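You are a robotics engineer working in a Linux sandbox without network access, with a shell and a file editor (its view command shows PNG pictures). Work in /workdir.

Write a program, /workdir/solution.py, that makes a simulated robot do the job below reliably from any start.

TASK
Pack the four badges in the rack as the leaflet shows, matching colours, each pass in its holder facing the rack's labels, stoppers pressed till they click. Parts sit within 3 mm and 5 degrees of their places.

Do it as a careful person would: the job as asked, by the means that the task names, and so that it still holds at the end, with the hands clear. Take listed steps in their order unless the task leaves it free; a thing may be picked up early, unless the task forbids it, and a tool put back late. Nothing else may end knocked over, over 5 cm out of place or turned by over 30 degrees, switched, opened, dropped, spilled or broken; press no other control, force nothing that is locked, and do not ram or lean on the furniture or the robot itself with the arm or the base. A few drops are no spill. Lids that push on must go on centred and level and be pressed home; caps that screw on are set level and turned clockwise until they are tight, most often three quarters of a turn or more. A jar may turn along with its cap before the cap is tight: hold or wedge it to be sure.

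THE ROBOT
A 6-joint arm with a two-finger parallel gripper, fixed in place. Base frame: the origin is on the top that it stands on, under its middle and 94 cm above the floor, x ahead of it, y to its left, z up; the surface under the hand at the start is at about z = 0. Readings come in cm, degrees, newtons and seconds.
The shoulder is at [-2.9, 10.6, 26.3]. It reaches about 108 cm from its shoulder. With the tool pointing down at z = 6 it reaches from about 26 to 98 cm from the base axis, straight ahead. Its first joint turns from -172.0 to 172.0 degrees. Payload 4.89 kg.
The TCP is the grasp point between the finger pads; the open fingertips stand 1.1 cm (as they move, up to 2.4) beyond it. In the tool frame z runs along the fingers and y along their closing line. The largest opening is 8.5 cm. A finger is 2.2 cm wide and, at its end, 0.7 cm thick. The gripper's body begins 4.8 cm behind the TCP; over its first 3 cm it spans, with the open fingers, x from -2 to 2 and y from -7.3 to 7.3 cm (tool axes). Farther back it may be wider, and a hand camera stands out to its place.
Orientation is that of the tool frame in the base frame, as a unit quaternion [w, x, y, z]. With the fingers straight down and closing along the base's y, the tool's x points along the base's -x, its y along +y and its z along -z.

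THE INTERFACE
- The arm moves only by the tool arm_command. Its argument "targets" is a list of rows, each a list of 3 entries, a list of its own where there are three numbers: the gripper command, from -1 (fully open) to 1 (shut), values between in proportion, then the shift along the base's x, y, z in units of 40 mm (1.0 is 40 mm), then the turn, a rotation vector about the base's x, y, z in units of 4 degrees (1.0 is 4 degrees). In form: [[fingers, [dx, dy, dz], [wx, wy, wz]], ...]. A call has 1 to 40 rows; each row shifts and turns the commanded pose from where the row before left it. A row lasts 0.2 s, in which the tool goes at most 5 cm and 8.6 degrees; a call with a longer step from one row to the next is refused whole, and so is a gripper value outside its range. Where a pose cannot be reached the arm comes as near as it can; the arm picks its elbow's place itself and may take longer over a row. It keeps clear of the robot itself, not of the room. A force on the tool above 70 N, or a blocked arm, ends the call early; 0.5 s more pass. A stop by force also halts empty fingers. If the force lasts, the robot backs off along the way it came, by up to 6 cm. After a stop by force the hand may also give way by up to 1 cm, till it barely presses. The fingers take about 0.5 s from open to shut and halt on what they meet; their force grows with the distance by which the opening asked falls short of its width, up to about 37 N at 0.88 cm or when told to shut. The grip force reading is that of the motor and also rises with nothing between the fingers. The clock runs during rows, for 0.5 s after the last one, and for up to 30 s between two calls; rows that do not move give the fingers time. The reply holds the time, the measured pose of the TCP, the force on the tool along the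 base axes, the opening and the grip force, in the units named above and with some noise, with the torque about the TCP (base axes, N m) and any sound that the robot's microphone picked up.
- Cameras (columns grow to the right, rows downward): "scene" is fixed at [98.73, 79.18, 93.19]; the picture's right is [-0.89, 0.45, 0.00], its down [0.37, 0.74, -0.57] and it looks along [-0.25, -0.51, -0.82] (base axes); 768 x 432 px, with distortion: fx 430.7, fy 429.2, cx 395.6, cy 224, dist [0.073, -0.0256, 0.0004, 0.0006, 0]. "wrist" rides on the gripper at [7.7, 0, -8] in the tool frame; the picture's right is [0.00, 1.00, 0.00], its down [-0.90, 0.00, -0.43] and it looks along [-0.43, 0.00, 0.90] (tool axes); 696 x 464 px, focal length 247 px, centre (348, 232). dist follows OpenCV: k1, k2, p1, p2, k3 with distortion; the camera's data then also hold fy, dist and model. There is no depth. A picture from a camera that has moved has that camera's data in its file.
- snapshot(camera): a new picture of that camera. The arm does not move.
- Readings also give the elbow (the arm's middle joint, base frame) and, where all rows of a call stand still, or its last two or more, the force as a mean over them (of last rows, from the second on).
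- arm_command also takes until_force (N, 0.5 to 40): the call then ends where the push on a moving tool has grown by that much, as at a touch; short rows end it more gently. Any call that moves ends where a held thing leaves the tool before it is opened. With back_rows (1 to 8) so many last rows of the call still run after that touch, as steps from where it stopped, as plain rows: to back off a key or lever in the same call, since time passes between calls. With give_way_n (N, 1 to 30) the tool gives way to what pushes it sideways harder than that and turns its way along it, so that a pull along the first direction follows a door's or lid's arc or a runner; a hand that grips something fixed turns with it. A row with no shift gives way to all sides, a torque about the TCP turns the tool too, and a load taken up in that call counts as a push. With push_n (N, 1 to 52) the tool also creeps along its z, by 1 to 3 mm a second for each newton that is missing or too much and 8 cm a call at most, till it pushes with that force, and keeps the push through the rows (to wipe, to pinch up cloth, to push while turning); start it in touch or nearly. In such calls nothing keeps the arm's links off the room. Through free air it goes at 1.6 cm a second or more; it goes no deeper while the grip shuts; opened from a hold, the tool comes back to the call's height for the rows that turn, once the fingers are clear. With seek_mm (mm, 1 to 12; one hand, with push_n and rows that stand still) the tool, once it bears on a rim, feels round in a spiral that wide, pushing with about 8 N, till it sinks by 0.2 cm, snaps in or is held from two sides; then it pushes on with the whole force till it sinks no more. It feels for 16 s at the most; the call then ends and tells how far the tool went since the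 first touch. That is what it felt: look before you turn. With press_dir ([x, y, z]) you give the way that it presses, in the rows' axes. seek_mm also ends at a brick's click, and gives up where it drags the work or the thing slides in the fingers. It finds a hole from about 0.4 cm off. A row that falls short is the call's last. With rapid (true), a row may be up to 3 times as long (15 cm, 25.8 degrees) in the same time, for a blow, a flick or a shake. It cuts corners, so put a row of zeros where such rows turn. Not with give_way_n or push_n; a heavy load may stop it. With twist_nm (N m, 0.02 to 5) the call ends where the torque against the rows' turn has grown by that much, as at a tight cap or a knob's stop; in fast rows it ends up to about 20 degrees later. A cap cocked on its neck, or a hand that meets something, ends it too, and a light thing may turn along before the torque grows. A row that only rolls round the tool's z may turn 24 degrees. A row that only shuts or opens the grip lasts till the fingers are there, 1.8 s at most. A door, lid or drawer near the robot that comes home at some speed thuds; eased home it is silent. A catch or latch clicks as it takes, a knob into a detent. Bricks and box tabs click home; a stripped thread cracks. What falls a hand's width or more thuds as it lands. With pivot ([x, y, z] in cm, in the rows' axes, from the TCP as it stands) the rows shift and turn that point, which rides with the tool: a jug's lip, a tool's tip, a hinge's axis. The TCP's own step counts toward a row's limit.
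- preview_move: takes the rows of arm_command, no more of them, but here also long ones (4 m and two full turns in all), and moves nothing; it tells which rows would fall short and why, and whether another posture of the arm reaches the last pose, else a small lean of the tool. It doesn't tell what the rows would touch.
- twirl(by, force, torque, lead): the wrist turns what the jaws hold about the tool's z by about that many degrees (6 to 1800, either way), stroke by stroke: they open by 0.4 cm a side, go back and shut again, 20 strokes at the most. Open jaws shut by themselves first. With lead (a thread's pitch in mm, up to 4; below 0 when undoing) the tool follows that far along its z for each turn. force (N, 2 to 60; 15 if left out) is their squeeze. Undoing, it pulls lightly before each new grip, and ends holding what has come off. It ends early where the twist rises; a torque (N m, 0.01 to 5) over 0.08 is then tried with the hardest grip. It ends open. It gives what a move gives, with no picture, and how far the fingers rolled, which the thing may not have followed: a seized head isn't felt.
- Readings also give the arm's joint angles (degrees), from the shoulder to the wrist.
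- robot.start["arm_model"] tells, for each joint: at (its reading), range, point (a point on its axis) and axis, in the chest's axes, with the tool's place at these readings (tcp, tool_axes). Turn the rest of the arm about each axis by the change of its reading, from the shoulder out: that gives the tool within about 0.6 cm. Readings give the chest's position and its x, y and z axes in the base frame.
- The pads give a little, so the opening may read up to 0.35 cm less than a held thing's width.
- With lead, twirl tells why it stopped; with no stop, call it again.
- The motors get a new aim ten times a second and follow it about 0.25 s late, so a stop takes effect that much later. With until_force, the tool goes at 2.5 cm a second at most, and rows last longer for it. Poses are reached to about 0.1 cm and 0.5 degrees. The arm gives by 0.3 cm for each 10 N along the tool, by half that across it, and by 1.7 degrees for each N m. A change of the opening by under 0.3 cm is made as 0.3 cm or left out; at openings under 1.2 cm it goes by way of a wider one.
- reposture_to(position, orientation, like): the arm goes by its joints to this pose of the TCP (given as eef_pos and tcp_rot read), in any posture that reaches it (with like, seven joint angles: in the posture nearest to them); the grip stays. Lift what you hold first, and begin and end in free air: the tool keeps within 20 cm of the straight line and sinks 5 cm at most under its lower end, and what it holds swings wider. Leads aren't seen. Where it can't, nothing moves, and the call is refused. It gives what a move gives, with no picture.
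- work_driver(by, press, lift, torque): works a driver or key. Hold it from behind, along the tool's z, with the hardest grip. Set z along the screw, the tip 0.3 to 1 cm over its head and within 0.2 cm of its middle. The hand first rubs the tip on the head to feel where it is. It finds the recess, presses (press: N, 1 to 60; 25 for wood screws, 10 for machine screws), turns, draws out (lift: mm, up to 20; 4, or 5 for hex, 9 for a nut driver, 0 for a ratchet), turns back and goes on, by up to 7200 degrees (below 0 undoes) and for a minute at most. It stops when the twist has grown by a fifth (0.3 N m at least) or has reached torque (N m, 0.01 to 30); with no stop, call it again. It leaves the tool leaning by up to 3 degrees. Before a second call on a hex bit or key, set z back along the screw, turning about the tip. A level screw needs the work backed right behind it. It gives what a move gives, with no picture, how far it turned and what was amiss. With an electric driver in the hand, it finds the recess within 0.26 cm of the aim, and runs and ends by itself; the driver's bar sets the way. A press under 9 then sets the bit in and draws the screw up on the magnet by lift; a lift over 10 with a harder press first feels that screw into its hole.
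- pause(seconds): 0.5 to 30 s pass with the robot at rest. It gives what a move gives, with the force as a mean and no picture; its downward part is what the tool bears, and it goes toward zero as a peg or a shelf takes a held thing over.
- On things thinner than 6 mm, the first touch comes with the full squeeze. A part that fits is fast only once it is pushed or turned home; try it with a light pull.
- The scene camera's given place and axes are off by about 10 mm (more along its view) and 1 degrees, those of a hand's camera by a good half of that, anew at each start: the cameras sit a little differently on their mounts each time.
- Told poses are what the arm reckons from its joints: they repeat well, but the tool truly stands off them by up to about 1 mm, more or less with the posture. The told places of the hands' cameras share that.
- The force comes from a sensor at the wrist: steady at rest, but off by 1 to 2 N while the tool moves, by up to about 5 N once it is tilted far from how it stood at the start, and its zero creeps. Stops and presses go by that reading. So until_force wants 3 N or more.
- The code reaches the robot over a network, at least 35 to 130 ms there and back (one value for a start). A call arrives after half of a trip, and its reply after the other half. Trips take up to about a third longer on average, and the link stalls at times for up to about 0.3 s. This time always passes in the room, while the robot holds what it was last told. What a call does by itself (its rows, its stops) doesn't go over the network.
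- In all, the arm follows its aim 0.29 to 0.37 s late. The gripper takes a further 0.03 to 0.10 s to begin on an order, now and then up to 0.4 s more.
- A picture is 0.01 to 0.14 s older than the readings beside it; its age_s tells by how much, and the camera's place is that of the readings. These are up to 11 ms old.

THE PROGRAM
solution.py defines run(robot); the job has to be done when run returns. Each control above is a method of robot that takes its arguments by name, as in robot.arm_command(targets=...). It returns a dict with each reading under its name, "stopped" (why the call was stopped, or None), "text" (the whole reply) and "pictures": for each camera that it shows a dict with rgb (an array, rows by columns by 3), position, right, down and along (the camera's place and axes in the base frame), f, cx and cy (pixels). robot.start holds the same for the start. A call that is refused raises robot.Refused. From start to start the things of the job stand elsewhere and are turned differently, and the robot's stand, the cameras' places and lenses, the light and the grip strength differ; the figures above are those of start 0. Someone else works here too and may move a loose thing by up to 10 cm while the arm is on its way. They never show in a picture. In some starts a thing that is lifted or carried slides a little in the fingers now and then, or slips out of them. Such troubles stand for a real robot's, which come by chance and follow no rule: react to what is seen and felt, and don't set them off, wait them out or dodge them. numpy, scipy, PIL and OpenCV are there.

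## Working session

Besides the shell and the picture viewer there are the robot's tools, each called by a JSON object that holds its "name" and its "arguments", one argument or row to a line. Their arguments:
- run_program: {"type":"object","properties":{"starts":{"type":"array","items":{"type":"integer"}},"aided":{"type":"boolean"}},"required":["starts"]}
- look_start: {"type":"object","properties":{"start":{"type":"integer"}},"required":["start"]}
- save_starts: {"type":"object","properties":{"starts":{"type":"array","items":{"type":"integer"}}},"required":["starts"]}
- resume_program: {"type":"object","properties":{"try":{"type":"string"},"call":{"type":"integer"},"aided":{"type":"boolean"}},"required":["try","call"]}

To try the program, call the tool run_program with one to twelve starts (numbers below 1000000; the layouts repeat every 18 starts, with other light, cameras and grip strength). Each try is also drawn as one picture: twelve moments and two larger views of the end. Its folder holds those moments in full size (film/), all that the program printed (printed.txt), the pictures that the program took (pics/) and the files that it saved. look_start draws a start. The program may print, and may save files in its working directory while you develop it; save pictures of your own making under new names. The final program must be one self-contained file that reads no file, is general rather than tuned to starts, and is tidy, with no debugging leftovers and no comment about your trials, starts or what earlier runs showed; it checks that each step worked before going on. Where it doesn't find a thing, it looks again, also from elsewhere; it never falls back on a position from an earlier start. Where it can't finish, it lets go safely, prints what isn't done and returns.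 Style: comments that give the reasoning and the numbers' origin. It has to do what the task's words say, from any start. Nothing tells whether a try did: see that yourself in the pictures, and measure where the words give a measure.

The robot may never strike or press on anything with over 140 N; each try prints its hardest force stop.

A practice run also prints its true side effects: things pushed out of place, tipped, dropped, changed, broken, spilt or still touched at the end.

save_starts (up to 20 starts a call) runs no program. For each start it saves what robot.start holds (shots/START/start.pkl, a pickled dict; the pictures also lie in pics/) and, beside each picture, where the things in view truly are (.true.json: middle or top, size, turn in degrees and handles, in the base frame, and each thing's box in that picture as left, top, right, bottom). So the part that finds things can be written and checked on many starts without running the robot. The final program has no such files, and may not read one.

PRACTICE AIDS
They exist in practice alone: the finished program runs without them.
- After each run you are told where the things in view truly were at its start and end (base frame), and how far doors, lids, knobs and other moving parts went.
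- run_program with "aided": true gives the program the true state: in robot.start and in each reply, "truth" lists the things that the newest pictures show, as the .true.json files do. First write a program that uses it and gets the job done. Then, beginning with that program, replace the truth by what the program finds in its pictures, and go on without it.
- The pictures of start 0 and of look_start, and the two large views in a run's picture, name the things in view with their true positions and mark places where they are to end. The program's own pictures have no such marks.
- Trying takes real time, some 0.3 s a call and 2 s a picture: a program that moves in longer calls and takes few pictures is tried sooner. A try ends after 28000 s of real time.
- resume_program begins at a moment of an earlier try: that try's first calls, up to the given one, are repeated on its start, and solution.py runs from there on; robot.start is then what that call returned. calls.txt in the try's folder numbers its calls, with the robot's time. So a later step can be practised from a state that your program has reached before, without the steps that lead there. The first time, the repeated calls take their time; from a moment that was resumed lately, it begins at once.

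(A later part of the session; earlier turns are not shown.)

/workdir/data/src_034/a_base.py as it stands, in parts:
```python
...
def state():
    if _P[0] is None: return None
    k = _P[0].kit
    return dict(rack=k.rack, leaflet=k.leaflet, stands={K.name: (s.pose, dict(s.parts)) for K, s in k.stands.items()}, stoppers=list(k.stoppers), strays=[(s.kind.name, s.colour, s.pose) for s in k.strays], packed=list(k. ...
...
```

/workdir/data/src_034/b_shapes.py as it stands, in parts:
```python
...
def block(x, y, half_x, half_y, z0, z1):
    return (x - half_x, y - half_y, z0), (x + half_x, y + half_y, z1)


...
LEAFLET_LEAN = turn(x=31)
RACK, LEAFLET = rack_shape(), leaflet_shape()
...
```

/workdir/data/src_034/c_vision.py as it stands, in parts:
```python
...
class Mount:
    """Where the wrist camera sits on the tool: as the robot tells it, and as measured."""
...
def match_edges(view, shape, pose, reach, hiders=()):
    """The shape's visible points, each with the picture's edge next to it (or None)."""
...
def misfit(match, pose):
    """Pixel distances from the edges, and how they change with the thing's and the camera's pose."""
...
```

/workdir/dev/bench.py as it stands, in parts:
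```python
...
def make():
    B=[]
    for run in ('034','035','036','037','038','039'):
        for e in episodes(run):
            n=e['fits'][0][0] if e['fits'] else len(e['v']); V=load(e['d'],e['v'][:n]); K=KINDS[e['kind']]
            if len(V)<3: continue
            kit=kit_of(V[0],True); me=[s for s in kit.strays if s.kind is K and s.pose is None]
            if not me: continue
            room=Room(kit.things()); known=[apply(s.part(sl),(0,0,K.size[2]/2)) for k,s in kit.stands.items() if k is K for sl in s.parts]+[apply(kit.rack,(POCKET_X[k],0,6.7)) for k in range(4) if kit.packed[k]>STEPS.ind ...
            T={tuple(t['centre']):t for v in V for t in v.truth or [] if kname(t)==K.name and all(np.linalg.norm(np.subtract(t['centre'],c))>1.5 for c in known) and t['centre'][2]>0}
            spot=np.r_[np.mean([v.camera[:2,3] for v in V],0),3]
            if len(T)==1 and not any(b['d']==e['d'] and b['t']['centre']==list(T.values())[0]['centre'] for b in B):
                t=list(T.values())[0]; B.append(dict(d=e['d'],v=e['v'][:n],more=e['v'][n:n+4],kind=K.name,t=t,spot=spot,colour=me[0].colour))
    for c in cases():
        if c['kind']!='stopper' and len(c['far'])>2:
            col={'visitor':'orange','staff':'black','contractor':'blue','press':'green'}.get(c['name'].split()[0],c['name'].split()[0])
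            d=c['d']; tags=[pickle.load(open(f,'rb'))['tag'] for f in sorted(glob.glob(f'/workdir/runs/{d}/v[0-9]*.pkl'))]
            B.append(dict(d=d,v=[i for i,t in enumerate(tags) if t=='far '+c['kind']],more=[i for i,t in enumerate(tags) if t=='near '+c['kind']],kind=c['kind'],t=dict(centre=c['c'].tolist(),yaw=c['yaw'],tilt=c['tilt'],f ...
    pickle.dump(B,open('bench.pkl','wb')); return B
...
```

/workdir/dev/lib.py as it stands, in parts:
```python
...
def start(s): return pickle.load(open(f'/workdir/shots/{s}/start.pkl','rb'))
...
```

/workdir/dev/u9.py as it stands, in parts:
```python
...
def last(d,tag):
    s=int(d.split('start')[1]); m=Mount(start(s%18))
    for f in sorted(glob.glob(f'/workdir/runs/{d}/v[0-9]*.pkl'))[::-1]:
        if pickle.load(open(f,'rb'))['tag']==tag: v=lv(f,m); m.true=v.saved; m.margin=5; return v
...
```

View /workdir/v/a.png

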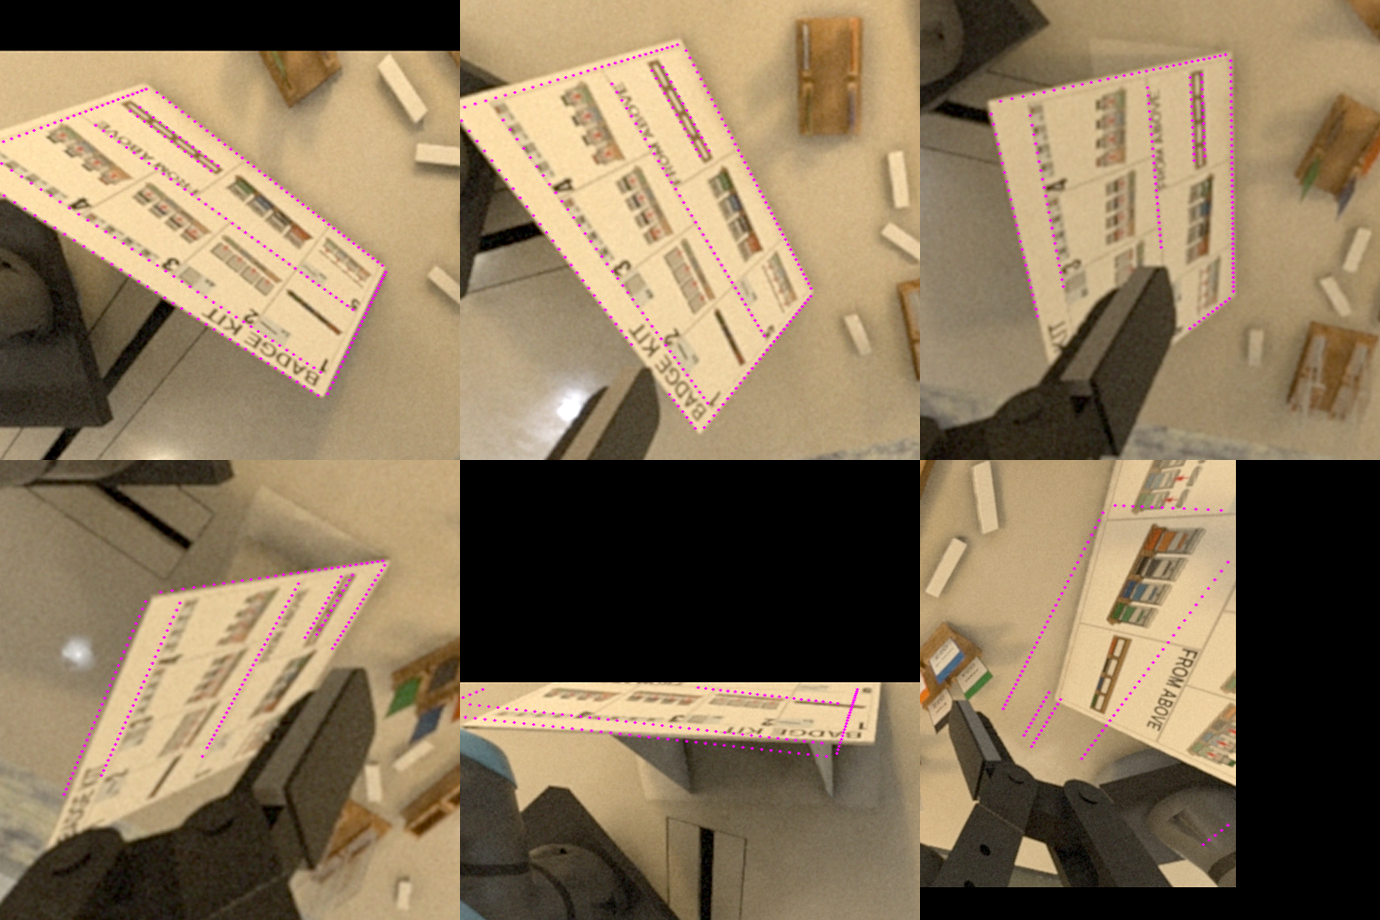

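```bash
cd /workdir/dev; cat > lf2.py <<'E'
from g1 import *
import multiprocessing as mp
BOARD=[block(0,-0.3,20,0.2,1,29)]
def one(d):
    cv2.setNumThreads(1)
    fs=sorted(glob.glob(f'/workdir/runs/{d}/v[0-9]*.pkl')); m=Mount(start(int(d.split('start')[1])%18)); last=lv(fs[-1],m); m.true=last.saved; m.margin=5; L=last.state['leaflet']; out=''; prev={}; mv=[]
    for i,f in enumerate(fs[:110]):
        v=lv(f,m); H=[(L@LEAFLET_LEAN,BOARD)]
        mt=match_edges(v,LEAFLET,L,3,H)
        if mt is None or len(mt.points)<50: out+='.'
        else:
            e=np.abs(misfit(mt,L)[0]); out+=str(min(9,int(10*(mt.weight*(e<2)).mean())))
    return d,out
D=[d.split('/')[-1] for d in sorted(glob.glob('/workdir/runs/03[1-5]*'))]
with mp.Pool(2) as P:
    for d,o in P.imap(one,D): print(d.replace('_start',':').ljust(7),o[:7],o[7:15],o[15:].rstrip('.'))
E
time python lf2.py
```

```text
031:20  ..59998 68.5.... ...4.48..4....6...2..6..7...4.......37..5.3.4.5...47......4.......6...4...4.6
031:23  ..9978. 4.54.... ............5.........7.6....6...55..6....634.....54..552.4...6...65..64..4
031:26  .7695.. 8..9.... ....5...5...55..44............6...6.5.8.626.....7..........8...7...83..6
031:27  .895760 5.68.... 4...75..7...7.....7...7.65...4...24..3..5.4.4...65.....55..56..5...5......55..5488.54
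031:29  .99634. 6..6.... ....5...7.............66..67..7.......8.5.7...67..6...57..6...6...67
031:31  ..4797. 6..5.... .6..6.4.4...5755.......4...64..5.......76..5...55..56..4.......6...56..67
032:18  .799... 4.64.... ....5...4...........7.47..67..66..7.64..5...5...........7...66..67..5
032:19  .8788.. 6.57.... .5..5...5...65..5..........6..6...7...56.563463.56357.6.686........5...66..76..65
032:22  .699.88 877..... ........7...65..756...7.98..73..77....5697..5.677.7.5577.77......7...6..3999.99...8..76
032:24  ...984. 6.78.... ....6...74..55..55.5....7.8..........7.64566.5.845.75..64..7...76..74.7488
032:28  .69996. 7..5.... 5...5...5.......4.....64..56..5.....66555545..4.73344443445434
032:30  69..... 7.8..... ....8...9...87..7.........8.......7...8..8.8.6.9785895.6...7...8.6.79
032:32  69984.. .2.0.... ....2...1...1...00....00..00..00..0.1.000.0.000.00..00..00..00.11.11.11..00..1..00
032:33  74996.. 7.56.... 5...2...2.............47..46..25..3.286.361.3.5.54...1.....1...26..57..68
032:34  ..9897. 5..5.... ........6...5.7.57.....57......5
032:35  .879... 6.87.... ....64..6...........87.7876..7666...65..73.5.75.7.66786766566464..66..67..5...4
033:36  .889... 3.64.... ....7...66..67..5.5......5.5.5....54...564223....5
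033:37  .8995.. 6.77.... .5..6...7.7....6....3.....749..3....5
033:39  .688956 7..5.... ...............5...76326.8.6..6.6723767.52
033:40  .998.46 877..... .........6.....88..689375385..6....78
033:42  ...9546 7.69.... ....7...97..8.99.6..98..657.768888566..898..5
033:47  .885.00 8..9.... ....6...7..........87.6...456.78.6..0..9.6..58
033:48  6654... 5....... ....................65...............7
033:50  99995.. 22.0.... ....00..00..03.....01....0110102.......2.10
034:0   .577... 7..7.... ....6...7............6.5...6.................8.....7...4378.........8.....78......4378
034:1   ...877. 6.465... 4...3...5........57...55366........54...46...5.55....4...5.....5577.6...5.....6..64...63....6
034:2   ..58997 ...5.... ..............4...5......54.....55......4...........4
034:4   .899.77 886..... ........7.....44....7...769..8.5777..68
034:5   8.798.. 5.74.... .............6..76.......7..5..6......5..6......6..6......5..6......5..6......5..6......5..6
034:6   ...985. 6.88.... ....6...64..74..7.......53..3...6.3........75....6
035:1   ...877. 6.464... 4...45..5.......4767...56...467667.4.6.5.3.66455..5.5.....5...765..4.......4..8883.9.76757
035:10  ..98865 5..4.... .6..355...447..41....6...355.....6...767..3.6.....45657..56......9767875...5..56......9667875
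035:2   ..58996 ...3.... .......769........45673.85.5...57...5.....4.9887779..........55..4...5....4.9887779.....5...5
035:7   8989... 6..3.... .....676788.......3847....88...3.5776.47.5.7...7.....563
035:8   .6897.. 5.64.... ....443..4.4.....4...4....44..5.......4..2..5........65685........5..5........75784....5..56315
real	0m43.560s
user	1m11.439s
sys	0m4.:00s
```

```bash
cd /workdir; wc -l src/*.py; cat src/a_base.py src/b_shapes.py
```

```text
   143 src/a_base.py
   128 src/b_shapes.py
   402 src/c_vision.py
   127 src/d_reach.py
   106 src/dd_fallen.py
   118 src/e_arm.py
   432 src/f_kit.py
   592 src/g_pack.py
  2048 total
"""Packs four badges: sleeves, lanyard bundles, passes and stoppers, in the leaflet's order.

Lengths are in cm and angles in degrees; a pose is a 4 x 4 matrix in the base frame, and the
table top is z = 0.  Each thing's own frame has x along its width, y towards its front and its
origin in the middle of its foot.
"""
import collections
import contextlib
import functools
import itertools

import cv2
import numpy as np
from scipy import fft
from scipy.spatial.transform import Rotation

UP = np.array([0.0, 0.0, 1.0])


class Trouble(Exception):
    """A step did not work; the text says what was seen or felt."""


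class Lost(Trouble):
    """A part has left the fingers, or is not where they went for it."""


class Stuck(Exception):
    """The job can't be finished; the text says why."""


# ---------------------------------------------------------------------------------- poses

def shift(x=0.0, y=0.0, z=0.0):
    pose = np.eye(4)
    pose[:3, 3] = x, y, z
    return pose


def turn(x=0.0, y=0.0, z=0.0):
    """The pose that turns by this rotation vector."""
    pose = np.eye(4)
    pose[:3, :3] = cv2.Rodrigues(np.radians([x, y, z]).astype(float))[0]
    return pose


def flat(x, y, yaw):
    """A thing that stands on the table."""
    return shift(x, y) @ turn(z=yaw)


def inv(pose):
    back = np.eye(4)
    back[:3, :3] = pose[:3, :3].T
    back[:3, 3] = -pose[:3, 3] @ pose[:3, :3]
    return back


def apply(pose, points):
    return np.asarray(points, float) @ pose[:3, :3].T + pose[:3, 3]


def yaw_of(pose):
    return np.degrees(np.arctan2(pose[1, 0], pose[0, 0]))


def step_between(a, b):
    """The shift and the rotation vector, in base axes, that take pose a to pose b."""
    return b[:3, 3] - a[:3, 3], Rotation.from_matrix(b[:3, :3] @ a[:3, :3].T).as_rotvec(degrees=True)


def gap(a, b):
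    """How far two poses are apart: (cm, degrees)."""
    return tuple(np.linalg.norm(part) for part in step_between(a, b))


def between(a, b, t):
    move, spin = step_between(a, b)
    pose = turn(*spin * t) @ a
    pose[:3, 3] = a[:3, 3] + move * t
    return pose


def raised(pose, z):
    return shift(z=z) @ pose


def unit(vectors):
    return vectors / (np.linalg.norm(vectors, axis=-1, keepdims=True) + 1e-12)


def above(tool, distance):
    """The tool drawn back, as steeply up as the plane of its pads allows."""
    return shift(*distance * unit(UP - tool[2, 1] * tool[:3, 1])) @ tool


def pose_of(position, columns):
    pose = shift(*position)
    u, _, v = np.linalg.svd(np.array(columns, float).T)
    pose[:3, :3] = u @ v
    return pose


# Fingers straight down, closing along y; the camera is then on the -x side and looks towards +x.
DOWN = np.diag([-1.0, 1.0, -1.0, 1.0])
#DBG{
import pickle, time
_LOG = []; _N = [0]; _TRUTH = [None]; _TAG = ['']
def log(*a):
    if isinstance(a[0], str) and a[0] == 'cmd':
        o = a[3]; _CLK[0] = o['clock']
        a = ('  cmd', a[1], a[2] or '', o['clock'], o['eef_pos'], 'F', o['wrist_force'], o['ft_torque'], 'w', o['width'], o['grasp_force'], (o['stopped'] or '').replace('the force on the tool changed by as much as was asked; the commanded pose now lies on the row\'s line, as far along as the tool got', 'touch'), o.get('heard', ''))
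    with open('log.txt', 'a') as f:
        print(*[np.round(x, 2).tolist() if isinstance(x, (np.ndarray, np.floating)) else x for x in a], file=f)
_CLK = [0]
def keep(view, shot):
    view.number = _N[0]; _N[0] += 1; _TRUTH[0] = shot.get('truth'); view.truth = _TRUTH[0]
    pic = dict(shot['pictures']['wrist']); pic['rgb'] = cv2.imencode('.png', pic['rgb'])[1]
    pickle.dump(dict(picture=pic, width=view.opening, truth=view.truth, mount=view.mount.true, tag=_TAG[0], state=state()), open('v%03d.pkl' % view.number, 'wb'))
    log('look', view.number, _TAG[0], view.tool[:3, 3])
    return view
_HELD = []; _P = [None]; _LAST = [None]
def in_hand(arm):
    if _HELD and arm.reply.get('truth'):
        _TRUTH[0] = arm.reply['truth']; pose = arm.pose @ inv(_HELD[1]); T = tparts(_HELD[0]); c = apply(pose, (0, 0, _HELD[2] / 2))
        if T:
            t = min(T, key=lambda t: np.linalg.norm(t[1][:3, 3] - c))[0]; off = apply(inv(pose), t['centre']) - (0, 0, _HELD[2] / 2)
            if _LAST[0] is not None and (np.abs(off - _LAST[0])[[0, 2]].max() > 0.25): log('! hand', _CLK[0], arm.pose[2, 3].round(), off, 'tilt', t['tilt'], t['foot_top_z'], 'w', arm.opening, arm.reply['stopped'] or '', arm.reply.get('heard', ''))
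            _LAST[0] = off
    else: _LAST[0] = None
def state():
    if _P[0] is None: return None
    k = _P[0].kit
    return dict(rack=k.rack, leaflet=k.leaflet, stands={K.name: (s.pose, dict(s.parts)) for K, s in k.stands.items()}, stoppers=list(k.stoppers), strays=[(s.kind.name, s.colour, s.pose) for s in k.strays], packed=list(k.packed), labels=k.labels, grasp=_P[0].grasp)
def xyy(T): return np.array([T[0, 3], T[1, 3], yaw_of(T)])
def tparts(kind):
    return [(t, shift(*t['centre'])) for t in _TRUTH[0] or [] if [k for k in ('stopper', 'sleeve', 'bundle', 'pass') if k in t['name']][0] == kind]
def tcheck(label, kind, pose, height):
    c = apply(pose, (0, 0, height / 2)); T = tparts(kind)
    if T:
        t = min(T, key=lambda t: np.linalg.norm(t[1][:3, 3] - c))[0]
        log('TRUE', label, t['name'], 'off', apply(inv(pose), t['centre']) - (0, 0, height / 2), 'yaw', round(float((t['yaw'] + 180 - yaw_of(pose) + 180) % 360 - 180), 1), 'tilt', t['tilt'], t['foot_top_z'])
#DBG}

# --------------------------------------------------------------------------------- shapes

def outline(x, y, half_x, half_y, z):
    """The four edges of a level rectangle."""
    corners = [(x + a * half_x, y + b * half_y, z) for a, b in ((-1, -1), (1, -1), (1, 1), (-1, 1))]
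    return list(zip(corners, corners[1:] + corners[:1]))


def face_outline(half_x, y, z0, z1):
    """The four edges of an upright rectangle: foot, side, top, side."""
    corners = [(-half_x, y, z0), (half_x, y, z0), (half_x, y, z1), (-half_x, y, z1)]
    return list(zip(corners, corners[1:] + corners[:1]))


def block(x, y, half_x, half_y, z0, z1):
    return (x - half_x, y - half_y, z0), (x + half_x, y + half_y, z1)


def filled(blocks, spacing):
    """Points all through the blocks."""
    return np.array([p for low, high in blocks for p in itertools.product(
        *(np.linspace(a, b, 1 + int(np.ceil(abs(b - a) / spacing))) for a, b in zip(low, high)))])


def walls(x, y, outer, inner, top):
    """The four walls of a pocket, as blocks."""
    (a, b), (c, d) = outer, inner
    return ([block(x, y + s * (b + d) / 2, a, (b - d) / 2, 0, top) for s in (-1, 1)]
            + [block(x + s * (a + c) / 2, y, (a - c) / 2, b, 0, top) for s in (-1, 1)])


class Shape:
    """The edges that a thing shows, as points with tangents, and the blocks that hide them."""

    def __init__(self, edges, blocks=(), spacing=0.5):
        points, tangents = [], []
        for start, end in np.array(edges, float):
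            length = np.linalg.norm(end - start)
            count = max(1, int(length / spacing))
            points += [start + (end - start) * (k + 1) / (count + 1) for k in range(count)]
            tangents += [(end - start) / length] * count
        self.points, self.tangents = np.array(points), np.array(tangents)
        self.blocks = np.array(blocks, float).reshape(-1, 2, 3)


# All sizes below were measured by fitting these outlines to calibrated close-ups of the kit.
POCKET_X = (15.6, 5.2, -5.2, -15.6)     # the rack's pockets, left to right as seen from its labels


def rack_shape():
    edges, blocks = outline(0, 0, 21.2, 3.2, 1.2), [block(0, 0, 21.2, 3.2, -1, 1.2)]
    for x in POCKET_X:
        edges += outline(x, 0, 4.9, 1.745, 4.0) + outline(x, 0, 4.25, 1.1, 3.75)
        blocks += walls(x, 0, (4.9, 1.745), (4.25, 1.1), 3.75)
    return Shape(edges, blocks)


def leaflet_shape():
    """The board's outline and its long printed lines."""
    lines = [((-21, 0), (21, 0)), ((-21, 30), (21, 30)), ((-21, 0), (-21, 30)), ((21, 0), (21, 30)),
             ((-20, 26.8), (20, 26.8)), ((-20, 13.6), (20, 13.6)), ((-20, 7.2), (-6.4, 7.2)), ((-20, 5.3), (-6.4, 5.3))]
    return Shape([apply(LEAFLET_LEAN, [(x, 0, z) for x, z in line]) for line in lines], spacing=1.0)


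def patch(half_x, y, z0, z1):
    """Level rows of points all over an upright rectangle on a thing's face."""
    x, z = np.meshgrid(np.linspace(-half_x, half_x, 12), np.linspace(z0, z1, 12))
    return np.dstack([x, np.full_like(x, y), z])


# How a thing is gripped: the height of its top, how far below that the fingertips go, the
# opening to come with, and the width that the gripper then reads.
Hold = collections.namedtuple("Hold", "top depth opening width")


class Kind:
    """One sort of part: its half width, half thickness and height, and how it is gripped."""

    def __init__(self, name, size, hold):
        self.name, self.size, self.hold = name, size, Hold(size[2], *hold)
        self.body = block(0, 0, *size[:2], 0, size[2])


class Slotted(Kind):
    """A sort of part that comes upright in a stand with four slots (all widths are halves)."""

    def __init__(self, name, size, hold, opaque, slot, outer, inner, top):
        super().__init__(name, size, hold)
        self.top = top
        self.opaque = [block(0, 0, *b) for b in opaque]     # what it hides, leaning either way in its slot
        self.base = (slot[0] + outer[0] + 0.25, slot[1] + outer[1] + 0.85)
        self.slots = [(a * slot[0], b * slot[1]) for a in (-1, 1) for b in (-1, 1)]
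        edges, blocks = outline(0, 0, *self.base, 1.0), [block(0, 0, *self.base, -1, 1.0)]
        for x, y in self.slots:
            edges += outline(x, y, *outer, top) + outline(x, y, *inner, top)
            blocks += walls(x, y, outer, inner, top)
        self.stand = Shape(edges, blocks)
        # The stand is pulled by an empty slot: by its outer wall if a finger fits in, else by both walls.
        thickness = outer[1] - inner[1] if inner[1] > 1 else 2 * outer[1]
        self.handle, self.handle_offset = Hold(top, 1.3, thickness + 1.8, thickness), outer[1] - thickness / 2


LEAFLET_LEAN = turn(x=31)
RACK, LEAFLET = rack_shape(), leaflet_shape()
SLEEVE = Slotted("sleeve", (4.2, 1.05, 11.6), (2.6, 4.5, 2.1), [],
                 slot=(5.3, 3.8), outer=(4.8, 1.65), inner=(4.3, 1.15), top=2.8)
BUNDLE = Slotted("bundle", (3.7, 0.65, 10.4), (1.9, 2.5, 0.16), [(3.8, 0.8, 0, 5.8), (3.6, 0.45, 0, 10.5)],
                 slot=(4.8, 4.2), outer=(4.1, 0.8), inner=(3.57, 0.28), top=2.8)
PASS = Slotted("pass", (2.7, 0.04, 8.56), (1.8, 2.5, 0.08), [(2.8, 0.15, 0, 4), (2.8, 0.35, 4, 8.6)],
               slot=(3.8, 3.0), outer=(3.3, 0.57), inner=(2.85, 0.12), top=3.2)
# A stopper is held by its head alone: fingertips lower than that would land on the sleeve's rim.
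STOPPER = Kind("stopper", (4.2, 1.05, 1.7), (0.95, 4.0, 2.1))
STOPPER_HEAD = Shape(outline(0, 0, 4.2, 1.05, 1.7) + outline(0, 0, 4.2, 1.05, 0.6),
                     [block(0, 0, 4.2, 1.05, 0.6, 1.7)], 0.3)
STEPS = [SLEEVE, BUNDLE, PASS, STOPPER]
# What shows of a part that has fallen: a sleeve's floor, rim and side seams; a holder's plate and
# the lanyard wound round it; a pass's outline.
FALLEN = {SLEEVE: Shape([edge for z in (0, 11.25, 11.6) for edge in outline(0, 0, 4.2, 1.05, z)]
                        + face_outline(4.2, 0, 0.5, 11.1)[1::2] + face_outline(3.95, 0, 0.5, 11.1)[1::2]),
          BUNDLE: Shape(face_outline(3.5, -0.1, 0, 10.4)
                        + face_outline(3.6, 0.6, 2.8, 5.7) + face_outline(3.6, -0.6, 2.8, 5.7),
                        [block(0, -0.1, 3.5, 0.08, 0, 10.4), block(0, 0, 3.6, 0.6, 2.8, 5.7)]),
          PASS: Shape(face_outline(2.7, 0, 0, 8.56))}
# A lying part can only be gripped across its width, with the fingertips just off the table.
# That would buckle a pass.
ACROSS = {SLEEVE: Hold(1.05, 1.55, 8.5, 8.4), BUNDLE: Hold(0.65, 1.2, 8.5, 7.0)}
RIM = 12.8                              # the top of a sleeve in the rack
```

```bash
cd /workdir; cat src/c_vision.py
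```

```text
# --------------------------------------------------------------------------------- seeing

def finger_tip(opening):
    """How far the fingertips stand beyond the TCP: they swing on 5.7 cm links."""
    return np.sqrt(5.715 ** 2 - (opening / 2 - 0.49) ** 2) - 3.3 + 0.1 * opening / 8.5


def hand_blocks(opening):
    """The gripper in the tool frame: pad, finger and links of each side, and the palm."""
    tip, y = finger_tip(opening), opening / 2
    side = [((-1.1, y, tip - 3.75), (1.1, y + 0.7, tip)),
            ((-1.35, y + 0.4, tip - 6.0), (1.35, y + 1.5, tip - 1.3)),
            ((-1.35, y + 0.4, tip - 6.0), (1.35, y + 3.0, tip - 4.0)),
            ((-2.0, y - 0.3, tip - 8.0), (2.0, y + 3.3, tip - 4.9)),
            ((-2.0, 0.0, -9.0), (2.0, 5.8 + 0.3 * y, -4.8))]
    mirrored = [((a[0], -b[1], a[2]), (b[0], -a[1], b[2])) for a, b in side]
    return np.array(side + mirrored + [((-3.8, -3.8, -9.0), (2.0, 3.8, -4.8))])


def corners_of(low, high):
    return np.array(list(itertools.product(*zip(low, high))))


class Mount:
    """Where the wrist camera sits on the tool: as the robot tells it, and as measured."""

    def __init__(self, start):
        picture, model = start["pictures"]["wrist"], start["arm_model"]
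        tool = pose_of(np.add(model["tcp"], start["chest position"]), model["tool_axes"])
        self.told = inv(tool) @ camera_pose(picture)
        # One reading's turn is rough; the camera's axes on the tool are known to be these.
        self.told[:3, :3] = (turn(y=-25.45) @ turn(z=90))[:3, :3]
        self.true = self.told.copy()
        self.margin = 30                # px kept clear round the gripper until it is calibrated


def camera_pose(picture):
    return pose_of(picture["position"], [picture["right"], picture["down"], picture["along"]])


class View:
    """A wrist picture, with the tool's pose and the opening at which it was taken."""

    def __init__(self, picture, opening, mount):
        self.rgb, self.opening, self.mount = picture["rgb"], opening, mount
        self.tool = camera_pose(picture) @ inv(mount.told)
        self.f = picture["f"]
        self.centre = np.array([picture["cx"], picture["cy"]]) - 0.5    # pixel middles are whole
        # The square root evens out the grain between light and dark.
        self.image = cv2.GaussianBlur(np.sqrt(self.rgb.astype(np.float32) + 4), (0, 0), 0.6)
        rows = cv2.blur(self.image, (1, 5))
        self.grain = float(np.median(np.linalg.norm(np.diff(rows[::3], axis=1), axis=2)))
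        self._free = None

    @property
    def camera(self):
        return self.tool @ self.mount.true

    def pixels(self, in_camera):
        return in_camera[..., :2] / np.maximum(in_camera[..., 2:], 0.5) * self.f + self.centre

    def project(self, points):
        return self.pixels(apply(inv(self.camera), points))

    @property
    def free(self):
        """1 where the picture shows the room and not the gripper."""
        if self._free is None or self._free[0] != self.mount.margin:
            mask = np.zeros(self.rgb.shape[:2], np.uint8)
            for low, high in hand_blocks(self.opening):
                uv = self.pixels(apply(inv(self.mount.true), corners_of(low, high)))
                cv2.fillConvexPoly(mask, cv2.convexHull(np.round(uv).astype(np.int32)), 1)
            mask = cv2.distanceTransform(1 - mask, cv2.DIST_L2, 3) > self.mount.margin
            mask[:4] = mask[-4:] = mask[:, :4] = mask[:, -4:] = False
            self._free = self.mount.margin, mask.astype(np.uint8)
        return self._free[1]

    def in_sight(self, points, hiders):
        """Which points are hidden from the camera by none of the (pose, blocks)."""
        seen = np.ones(len(points), bool)
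        for pose, blocks in hiders:
            if len(blocks) and seen.any():
                back = inv(pose)
                seen[seen] = ~blocked(apply(back, points[seen]), apply(back, self.camera[:3, 3]), blocks)
        return seen

    def shows(self, points, hiders=()):
        """Which points lie in the picture, hidden neither by the gripper nor by the hiders."""
        in_camera = apply(inv(self.camera), points)
        u, v = np.round(self.pixels(in_camera)).astype(int).T
        rows, columns = self.free.shape
        seen = (in_camera[:, 2] > 2) & (self.free[v.clip(0, rows - 1), u.clip(0, columns - 1)] > 0)
        seen[seen] = self.in_sight(points[seen], hiders)
        return seen

    def colours(self, points):
        return sample(self.image, self.project(points)[None])[0] ** 2

    def white(self):
        """The table's colour: that of the picture's lighter part."""
        colours = self.image[::4, ::4][self.free[::4, ::4] > 0] ** 2
        return np.median(colours[colours.sum(1) >= np.percentile(colours.sum(1), 50)], 0)

    def edges(self):
        """Each pixel's edge as its strength, 0 to 1, times the cosine and sine of twice its direction."""
        edges = doubled_slopes(self.image, 0.05 + self.grain)
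        return cv2.GaussianBlur(np.dstack([edges.real, edges.imag]), (0, 0), 1.0) * self.free[..., None]

    def woodness(self):
        """0 to 1.  Wood's log(red / green) lies about 0.2 above that of the table and the floor."""
        warm = cv2.GaussianBlur(2 * np.log(self.image[..., 0] / self.image[..., 1]), (0, 0), 1)
        return np.clip((warm - np.median(warm[self.free > 0]) - 0.06) / 0.07, 0, 1)


def sample(image, uv, how=cv2.INTER_LINEAR):
    uv = uv.astype(np.float32)
    return cv2.remap(image, uv[..., 0], uv[..., 1], how, borderMode=cv2.BORDER_REPLICATE)


def doubled_slopes(image, faint):
    """exp(2i * direction) of the image's slope, fading out where that is under faint."""
    slope = cv2.Sobel(image, -1, 1, 0, scale=1 / 8) + 1j * cv2.Sobel(image, -1, 0, 1, scale=1 / 8)
    doubled = (slope ** 2).sum(2)
    return doubled / (np.abs(doubled) + faint ** 2)


def blocked(points, eye, blocks):
    """Whether the sight lines from the points to the eye pass through any of the blocks."""
    rays = eye - points
    rays[np.abs(rays) < 1e-9] = 1e-9
    blocks = np.asarray(blocks, float)
    a = (blocks[:, 0] + 0.03 - points[:, None]) / rays[:, None]
    b = (blocks[:, 1] - 0.03 - points[:, None]) / rays[:, None]
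    enter, leave = np.minimum(a, b).max(2), np.maximum(a, b).min(2)
    return ((leave > enter) & (leave > 0) & (enter < 1)).any(1)


def nearest_edges(view, uv, tangent, reach):
    """For each pixel the normal, the way along it to the likeliest edge, and a weight, 0 to 1."""
    normal = np.c_[-tangent[:, 1], tangent[:, 0]]
    steps = np.arange(-reach - 1, reach + 1.01, 0.5)
    across = uv[:, None] + normal[:, None] * steps[:, None]
    profile = sum(sample(view.image, across + k * tangent[:, None], cv2.INTER_CUBIC) for k in range(-2, 3)) / 5
    slope, steps = np.linalg.norm(profile[:, 2:] - profile[:, :-2], axis=2), steps[1:-1]
    middle = slope[:, 1:-1]
    merit = middle * np.exp(-0.5 * (steps[1:-1] / (0.6 * reach)) ** 2)
    merit *= (middle >= slope[:, 2:]) & (middle > slope[:, :-2])
    row, best = np.arange(len(uv)), merit.argmax(1) + 1
    a, b, c = (slope[row, best + k] for k in (-1, 0, 1))
    offset = steps[best] + 0.25 * (a - c) / np.minimum(a - 2 * b + c, -1e-6)
    weight = np.clip((b - 2 * view.grain) / (0.15 + 2 * view.grain), 0, 1) * (merit.max(1) > 0)
    return normal, np.where(weight > 0, offset, 0), weight


Match = collections.namedtuple("Match", "view points tangents normal edge weight")


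def match_edges(view, shape, pose, reach, hiders=()):
    """The shape's visible points, each with the picture's edge next to it (or None)."""
    points = apply(pose, shape.points)
    uv = view.project(points)
    along = view.project(points + 0.1 * shape.tangents @ pose[:3, :3].T) - uv
    length = np.linalg.norm(along, axis=1)
    seen = view.shows(points, [(pose, shape.blocks), *hiders]) & (length > 0.1)
    if not seen.any():
        return None
    normal, offset, weight = nearest_edges(view, uv[seen], along[seen] / length[seen, None], reach)
    return Match(view, shape.points[seen], shape.tangents[seen], normal, uv[seen] + normal * offset[:, None], weight)


def misfit(match, pose):
    """Pixel distances from the edges, and how they change with the thing's and the camera's pose."""
    view, points, _, normal, edge, _ = match
    to_camera = inv(view.camera) @ pose
    c = apply(to_camera, points)
    pull = np.c_[normal, -(normal * c[:, :2]).sum(1) / c[:, 2]] * (view.f / c[:, 2:])
    own, degree = pull @ to_camera[:3, :3], np.pi / 180
    slopes = np.c_[own, np.cross(points, own) * degree, -pull, np.cross(pull, c) * degree]
    return ((view.pixels(c) - edge) * normal).sum(1), slopes


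def settle(matches, pose, doubt, spread, moved):
    """Robust Gauss-Newton steps on the pose and, with twelve doubts, on the camera's mount too.

    doubt holds how unsure the first guess is (cm and degrees, in the thing's axes; 0 is fixed),
    spread the pixel distance at which an edge counts half, moved the corrections so far.
    """
    free = np.flatnonzero(doubt)
    stiffness = 1 / np.asarray(doubt, float)[free] ** 2
    for _ in range(3):
        errors, slopes = (np.concatenate(part) for part in zip(*(misfit(m, pose) for m in matches)))
        weight = np.concatenate([m.weight for m in matches]) / (1 + (errors / spread) ** 2)
        slopes, change = slopes[:, free], np.zeros(12)
        change[free] = -np.linalg.solve(slopes.T @ (slopes * weight[:, None]) + np.diag(stiffness),
                                        slopes.T @ (weight * errors) + stiffness * moved[free])
        moved += change
        pose = pose @ shift(*change[:3]) @ turn(*change[3:6])
        if len(doubt) > 6:
            mount = matches[0].view.mount
            mount.true = mount.true @ shift(*change[6:9]) @ turn(*change[9:])
    return pose


ON_TABLE = (1.0, 1.0, 0, 0, 0, 5.0)     # doubts of a thing that can only slide and turn
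CALIBRATION = ON_TABLE + (0.3,) * 6     # the same, and those of the camera's mount
NEAR, FAR = (3.5, 4), (13, 24)          # cm and degrees to search: for a thing left alone, and one that was moved
FOUND, SURE = 0.4, 0.55                 # the least support of a fit: where a thing is expected, and anywhere


class Fit:
    """A shape's pose refined on the edges in some views.

    support is the share of its visible points that lie on an edge: the lesser of the shares
    along and across it, since a thing that has slid along itself still matches its long edges.
    """

    def __init__(self, views, shape, pose, doubt=ON_TABLE, reaches=(3, 2, 2), hiders=()):
        self.pose, self.support, self.matches = pose, 0.0, []
        moved = np.zeros(12)
        for reach in reaches:
            matches = [m for m in (match_edges(v, shape, self.pose, reach, hiders) for v in views) if m]
            if not matches:
                return
            self.pose = settle(matches, self.pose, doubt, 0.2 * reach, moved)
        hits = np.concatenate([m.weight * (np.abs(misfit(m, self.pose)[0]) < 1) for m in matches])
        along = np.concatenate([np.abs(m.tangents[:, 0]) > 0.7 for m in matches])
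        self.support = min(hits[part].sum() / max(part.sum(), 6) for part in (along, ~along))
        self.matches = matches


def edge_field(views, origin, cell, size, z, wooden, hiders):
    """The edges in the level plane z as a map: strength times exp(2i * direction)."""
    y, x = np.mgrid[:size[0], :size[1]]
    grid = np.dstack([origin[0] + cell * x, origin[1] + cell * y, np.full(size, z)])
    field, total = np.zeros(size, np.complex64), np.full(size, 1e-9, np.float32)
    for view in views:
        uv = view.project(grid)
        coarse = grid[::4, ::4]
        seen = view.shows(coarse.reshape(-1, 3), hiders).reshape(coarse.shape[:2])
        if not seen.any():
            continue
        seen = np.repeat(np.repeat(seen, 4, 0), 4, 1)[:size[0], :size[1]] & (sample(view.free, uv) > 0)
        distance = np.linalg.norm(grid - view.camera[:3, 3], axis=2)
        blur = 0.4 * cell * view.f / distance[seen].min(initial=100)
        image = sample(cv2.GaussianBlur(view.image, (0, 0), blur), uv)
        edges = doubled_slopes(image, 0.4 if wooden else 0.12)
        if wooden:
            edges *= sample(cv2.dilate(view.woodness(), np.ones((5, 5))), uv)
        weight = seen * (50 / distance) ** 3
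        field += edges * weight
        total += weight
    return field / total


def search(views, shape, centre, radius, yaws, count, cell=0.4, wooden=False, hiders=(), showing=()):
    """The likeliest poses of a shape on the table, by correlating its level edges with the views'.

    showing tells for each view which of the shape's points it would show, where that is known.
    """
    points, tangents = shape.points, shape.tangents
    extent = np.linalg.norm(points[:, :2], axis=1).max()
    size = (cv2.getOptimalDFTSize(int(2 * (radius + extent) / cell) + 2),) * 2
    origin = np.asarray(centre[:2]) - cell * (size[0] // 2)
    heights = np.where(np.abs(tangents[:, 2]) < 1e-6, points[:, 2].round(2), np.nan)
    groups = [([view], seen) for view, seen in zip(views, showing)] or [(views, True)]
    layers = [(seen & (heights == z), fft.fft2(edge_field(group, origin, cell, size, z, wooden, hiders)))
              for group, seen in groups for z in np.unique(heights[heights >= 0])]
    best, best_yaw = np.full(size, -1.0), np.zeros(size)
    for yaw in yaws:
        column, row = np.round(apply(turn(z=yaw), points)[:, :2] / cell).astype(int).T
        normal = -((tangents[:, 0] + 1j * tangents[:, 1]) * np.exp(1j * np.radians(yaw))) ** 2
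        product = 0
        for here, spectrum in layers:
            stencil = np.zeros(size, np.complex64)
            np.add.at(stencil, (row[here], column[here]), normal[here])
            product = product + spectrum * fft.fft2(stencil).conj()
        score = fft.ifft2(product).real / max(sum(here.sum() for here, _ in layers), 1)
        best_yaw[score > best] = yaw
        best = np.maximum(best, score)
    y, x = np.mgrid[:size[0], :size[1]] * cell + origin[::-1, None, None]
    best[np.hypot(x - centre[0], y - centre[1]) > radius] = -1
    found = []
    for _ in range(count):
        at = np.unravel_index(best.argmax(), size)
        found.append((best[at], flat(x[at], y[at], best_yaw[at])))
        best[np.hypot(x - x[at], y - y[at]) < (3 * cell if showing else 2.0)] = -1
    return found


def locate(views, shape, pose, radius, spin, hiders, wooden=True):
    """The best fit of a shape within a radius and a turn of a pose; hiders(pose) tells what hides it.

    Edges side by side trap a fit that starts 0.3 cm off, so it starts from several likely places,
    and again from all round the best of them.
    """
    def best(guesses, *fits):
        # A rack that is one pocket off fits as well as the true one, but it explains fewer edges.
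        return max([*fits, *(Fit(views, shape, guess, hiders=hiders(guess)) for guess in guesses)],
                   key=lambda fit: fit.support * sum(len(match.points) for match in fit.matches))

    cell = 0.15 if radius < 5 else 0.3
    yaws = yaw_of(pose) + np.arange(-spin, spin + 0.1, 6 * cell)
    showing = [view.in_sight(apply(pose, shape.points), [(pose, shape.blocks), *hiders(pose)]) for view in views]
    likely = search(views, shape, pose[:2, 3], radius, yaws, 6, cell, wooden, showing=showing)
    fit = best([pose] + [guess for _, guess in likely])
    for hop in (0.5, 0.25):
        fit = best((fit.pose @ shift(x, y) for x, y in itertools.product((0, -hop, hop), repeat=2)), fit)
    return fit


def relocate(views, shape, pose, hiders):
    """The best fit of a wooden shape that is only roughly known, or that someone may have moved."""
    return locate(views, shape, locate(views, shape, pose, *FAR, hiders).pose, *NEAR, hiders)


def confirm(view, shape, pose, hiders, wooden=True):
    """The pose, slightly corrected, if one close view bears it out; None if that view leaves a doubt."""
    fit = Fit([view], shape, pose, (0.08, 0.08, 0, 0, 0, 0.5), hiders=hiders(pose))
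    # From close up few edges show, and a false fit may gain up to 0.2 on the true one.
    rival = max(locate([view], shape, pose, *reach, hiders, wooden).support for reach in (NEAR, FAR))
    log('check', xyy(inv(pose) @ fit.pose), round(rival, 2), round(fit.support, 2))  #DBG
    return fit.pose if fit.support > max(FOUND, rival - 0.22) else None


def wood_map(views, origin, cell, size):
    """The wood that the views show, from above, at about the height of the rack's walls."""
    y, x = np.mgrid[:size[0], :size[1]]
    grid = np.dstack([origin[0] + cell * x, origin[1] + cell * y, np.full(size, 2.5)])
    wood, total = np.zeros(size, np.float32), np.full(size, 1e-9, np.float32)
    for view in views:
        in_camera = apply(inv(view.camera), grid)
        uv = view.pixels(in_camera)
        steepness = view.camera[2, 3] / np.linalg.norm(in_camera, axis=2)
        weight = (in_camera[..., 2] > 2) * sample(view.free, uv, cv2.INTER_NEAREST) * steepness ** 8
        wood += weight * sample(view.woodness(), uv)
        total += weight
    return wood / total


def rough_rack(views):
    """The rack as the only bar of wood 42 cm long with bare table round it; None if there is none."""
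    origin, cell = (-40, -110), 0.6
    wood = wood_map(views, origin, cell, (366, 260))
    y, x = np.mgrid[-43:44, -43:44] * cell
    best, pose = 0.55, None             # a whole rack scores over 0.8, a stand about 0.4
    for yaw in range(0, 180, 3):
        along, across = np.abs(apply(turn(z=-yaw), np.dstack([x, y, 0 * x]))[..., :2]).transpose(2, 0, 1)
        bar = (along < 21) & (across < 2.2)
        ring = (along < 24) & (across < 7) & ((along > 22) | (across > 4.5))
        score = cv2.filter2D(wood, -1, (bar / bar.sum() - ring / ring.sum()).astype(np.float32))
        row, column = np.unravel_index(score.argmax(), score.shape)
        if score[row, column] > best:
            best, pose = score[row, column], flat(origin[0] + cell * column, origin[1] + cell * row, yaw)
    return pose


def calibrate(views, rack, leeway):
    """Measures the camera's mount on the rack, seen with the hand turned in different ways.

    Each view first finds the rack by itself, within leeway of the given pose; then one rack pose
    and one mount have to explain the edges of all of them.  Returns that joint fit.
    """
    matches = []
    for view in views:
        if view.shows(apply(rack, RACK.points)).mean() > 0.4:
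            (_, pose), = search([view], RACK, rack[:2, 3], leeway, yaw_of(rack) + np.arange(-5, 6), 1, wooden=True)
            fit = Fit([view], RACK, pose, (1, 1, 1, 0, 0, 3), (4, 3, 2))
            if fit.support > 0.4:
                matches += fit.matches
    if len(matches) < 2:
        raise Trouble("the rack shows in too few pictures to calibrate the camera")
    moved = np.zeros(12)
    for spread in (20, 4, 1):
        rack = settle(matches, rack, CALIBRATION, spread, moved)
    views[0].mount.margin = 5
    return Fit([match.view for match in matches], RACK, rack, CALIBRATION, (3, 2, 2))


def squarely(views, pose, points, normal, hiders):
    """The views of a flat patch on a thing, as (view, weight, points, which show); a close look weighs about 1."""
    points, normal = apply(pose, points), pose[:3, :3] @ normal
    for view in views:
        sight = view.camera[:3, 3] - points.reshape(-1, 3).mean(0)
        distance = np.linalg.norm(sight)
        seen = view.shows(points.reshape(-1, 3), hiders).reshape(points.shape[:-1])
        if seen.mean() > 0.6 and sight @ normal > 0.28 * distance:
            yield view, sight @ normal / distance * (35 / distance) ** 3, points, seen


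def tint(views, pose, points, normal, hiders):
    """The colour of a flat patch against the table's, as (weight, log ratios) for each view of it."""
    return [(weight, np.log(np.median(view.colours(points[seen]), 0) / view.white))
            for view, weight, points, seen in squarely(views, pose, points, normal, hiders)]


def pattern(views, pose, lines, hiders):
    """How much the log colour varies along some lines on a face, as (weight, spread) for each full view of it."""
    return [(weight, np.log([view.colours(line) for line in points]).std(1).mean())
            for view, weight, points, seen in squarely(views, pose, lines, (0, 1, 0), hiders) if seen.all()]
```

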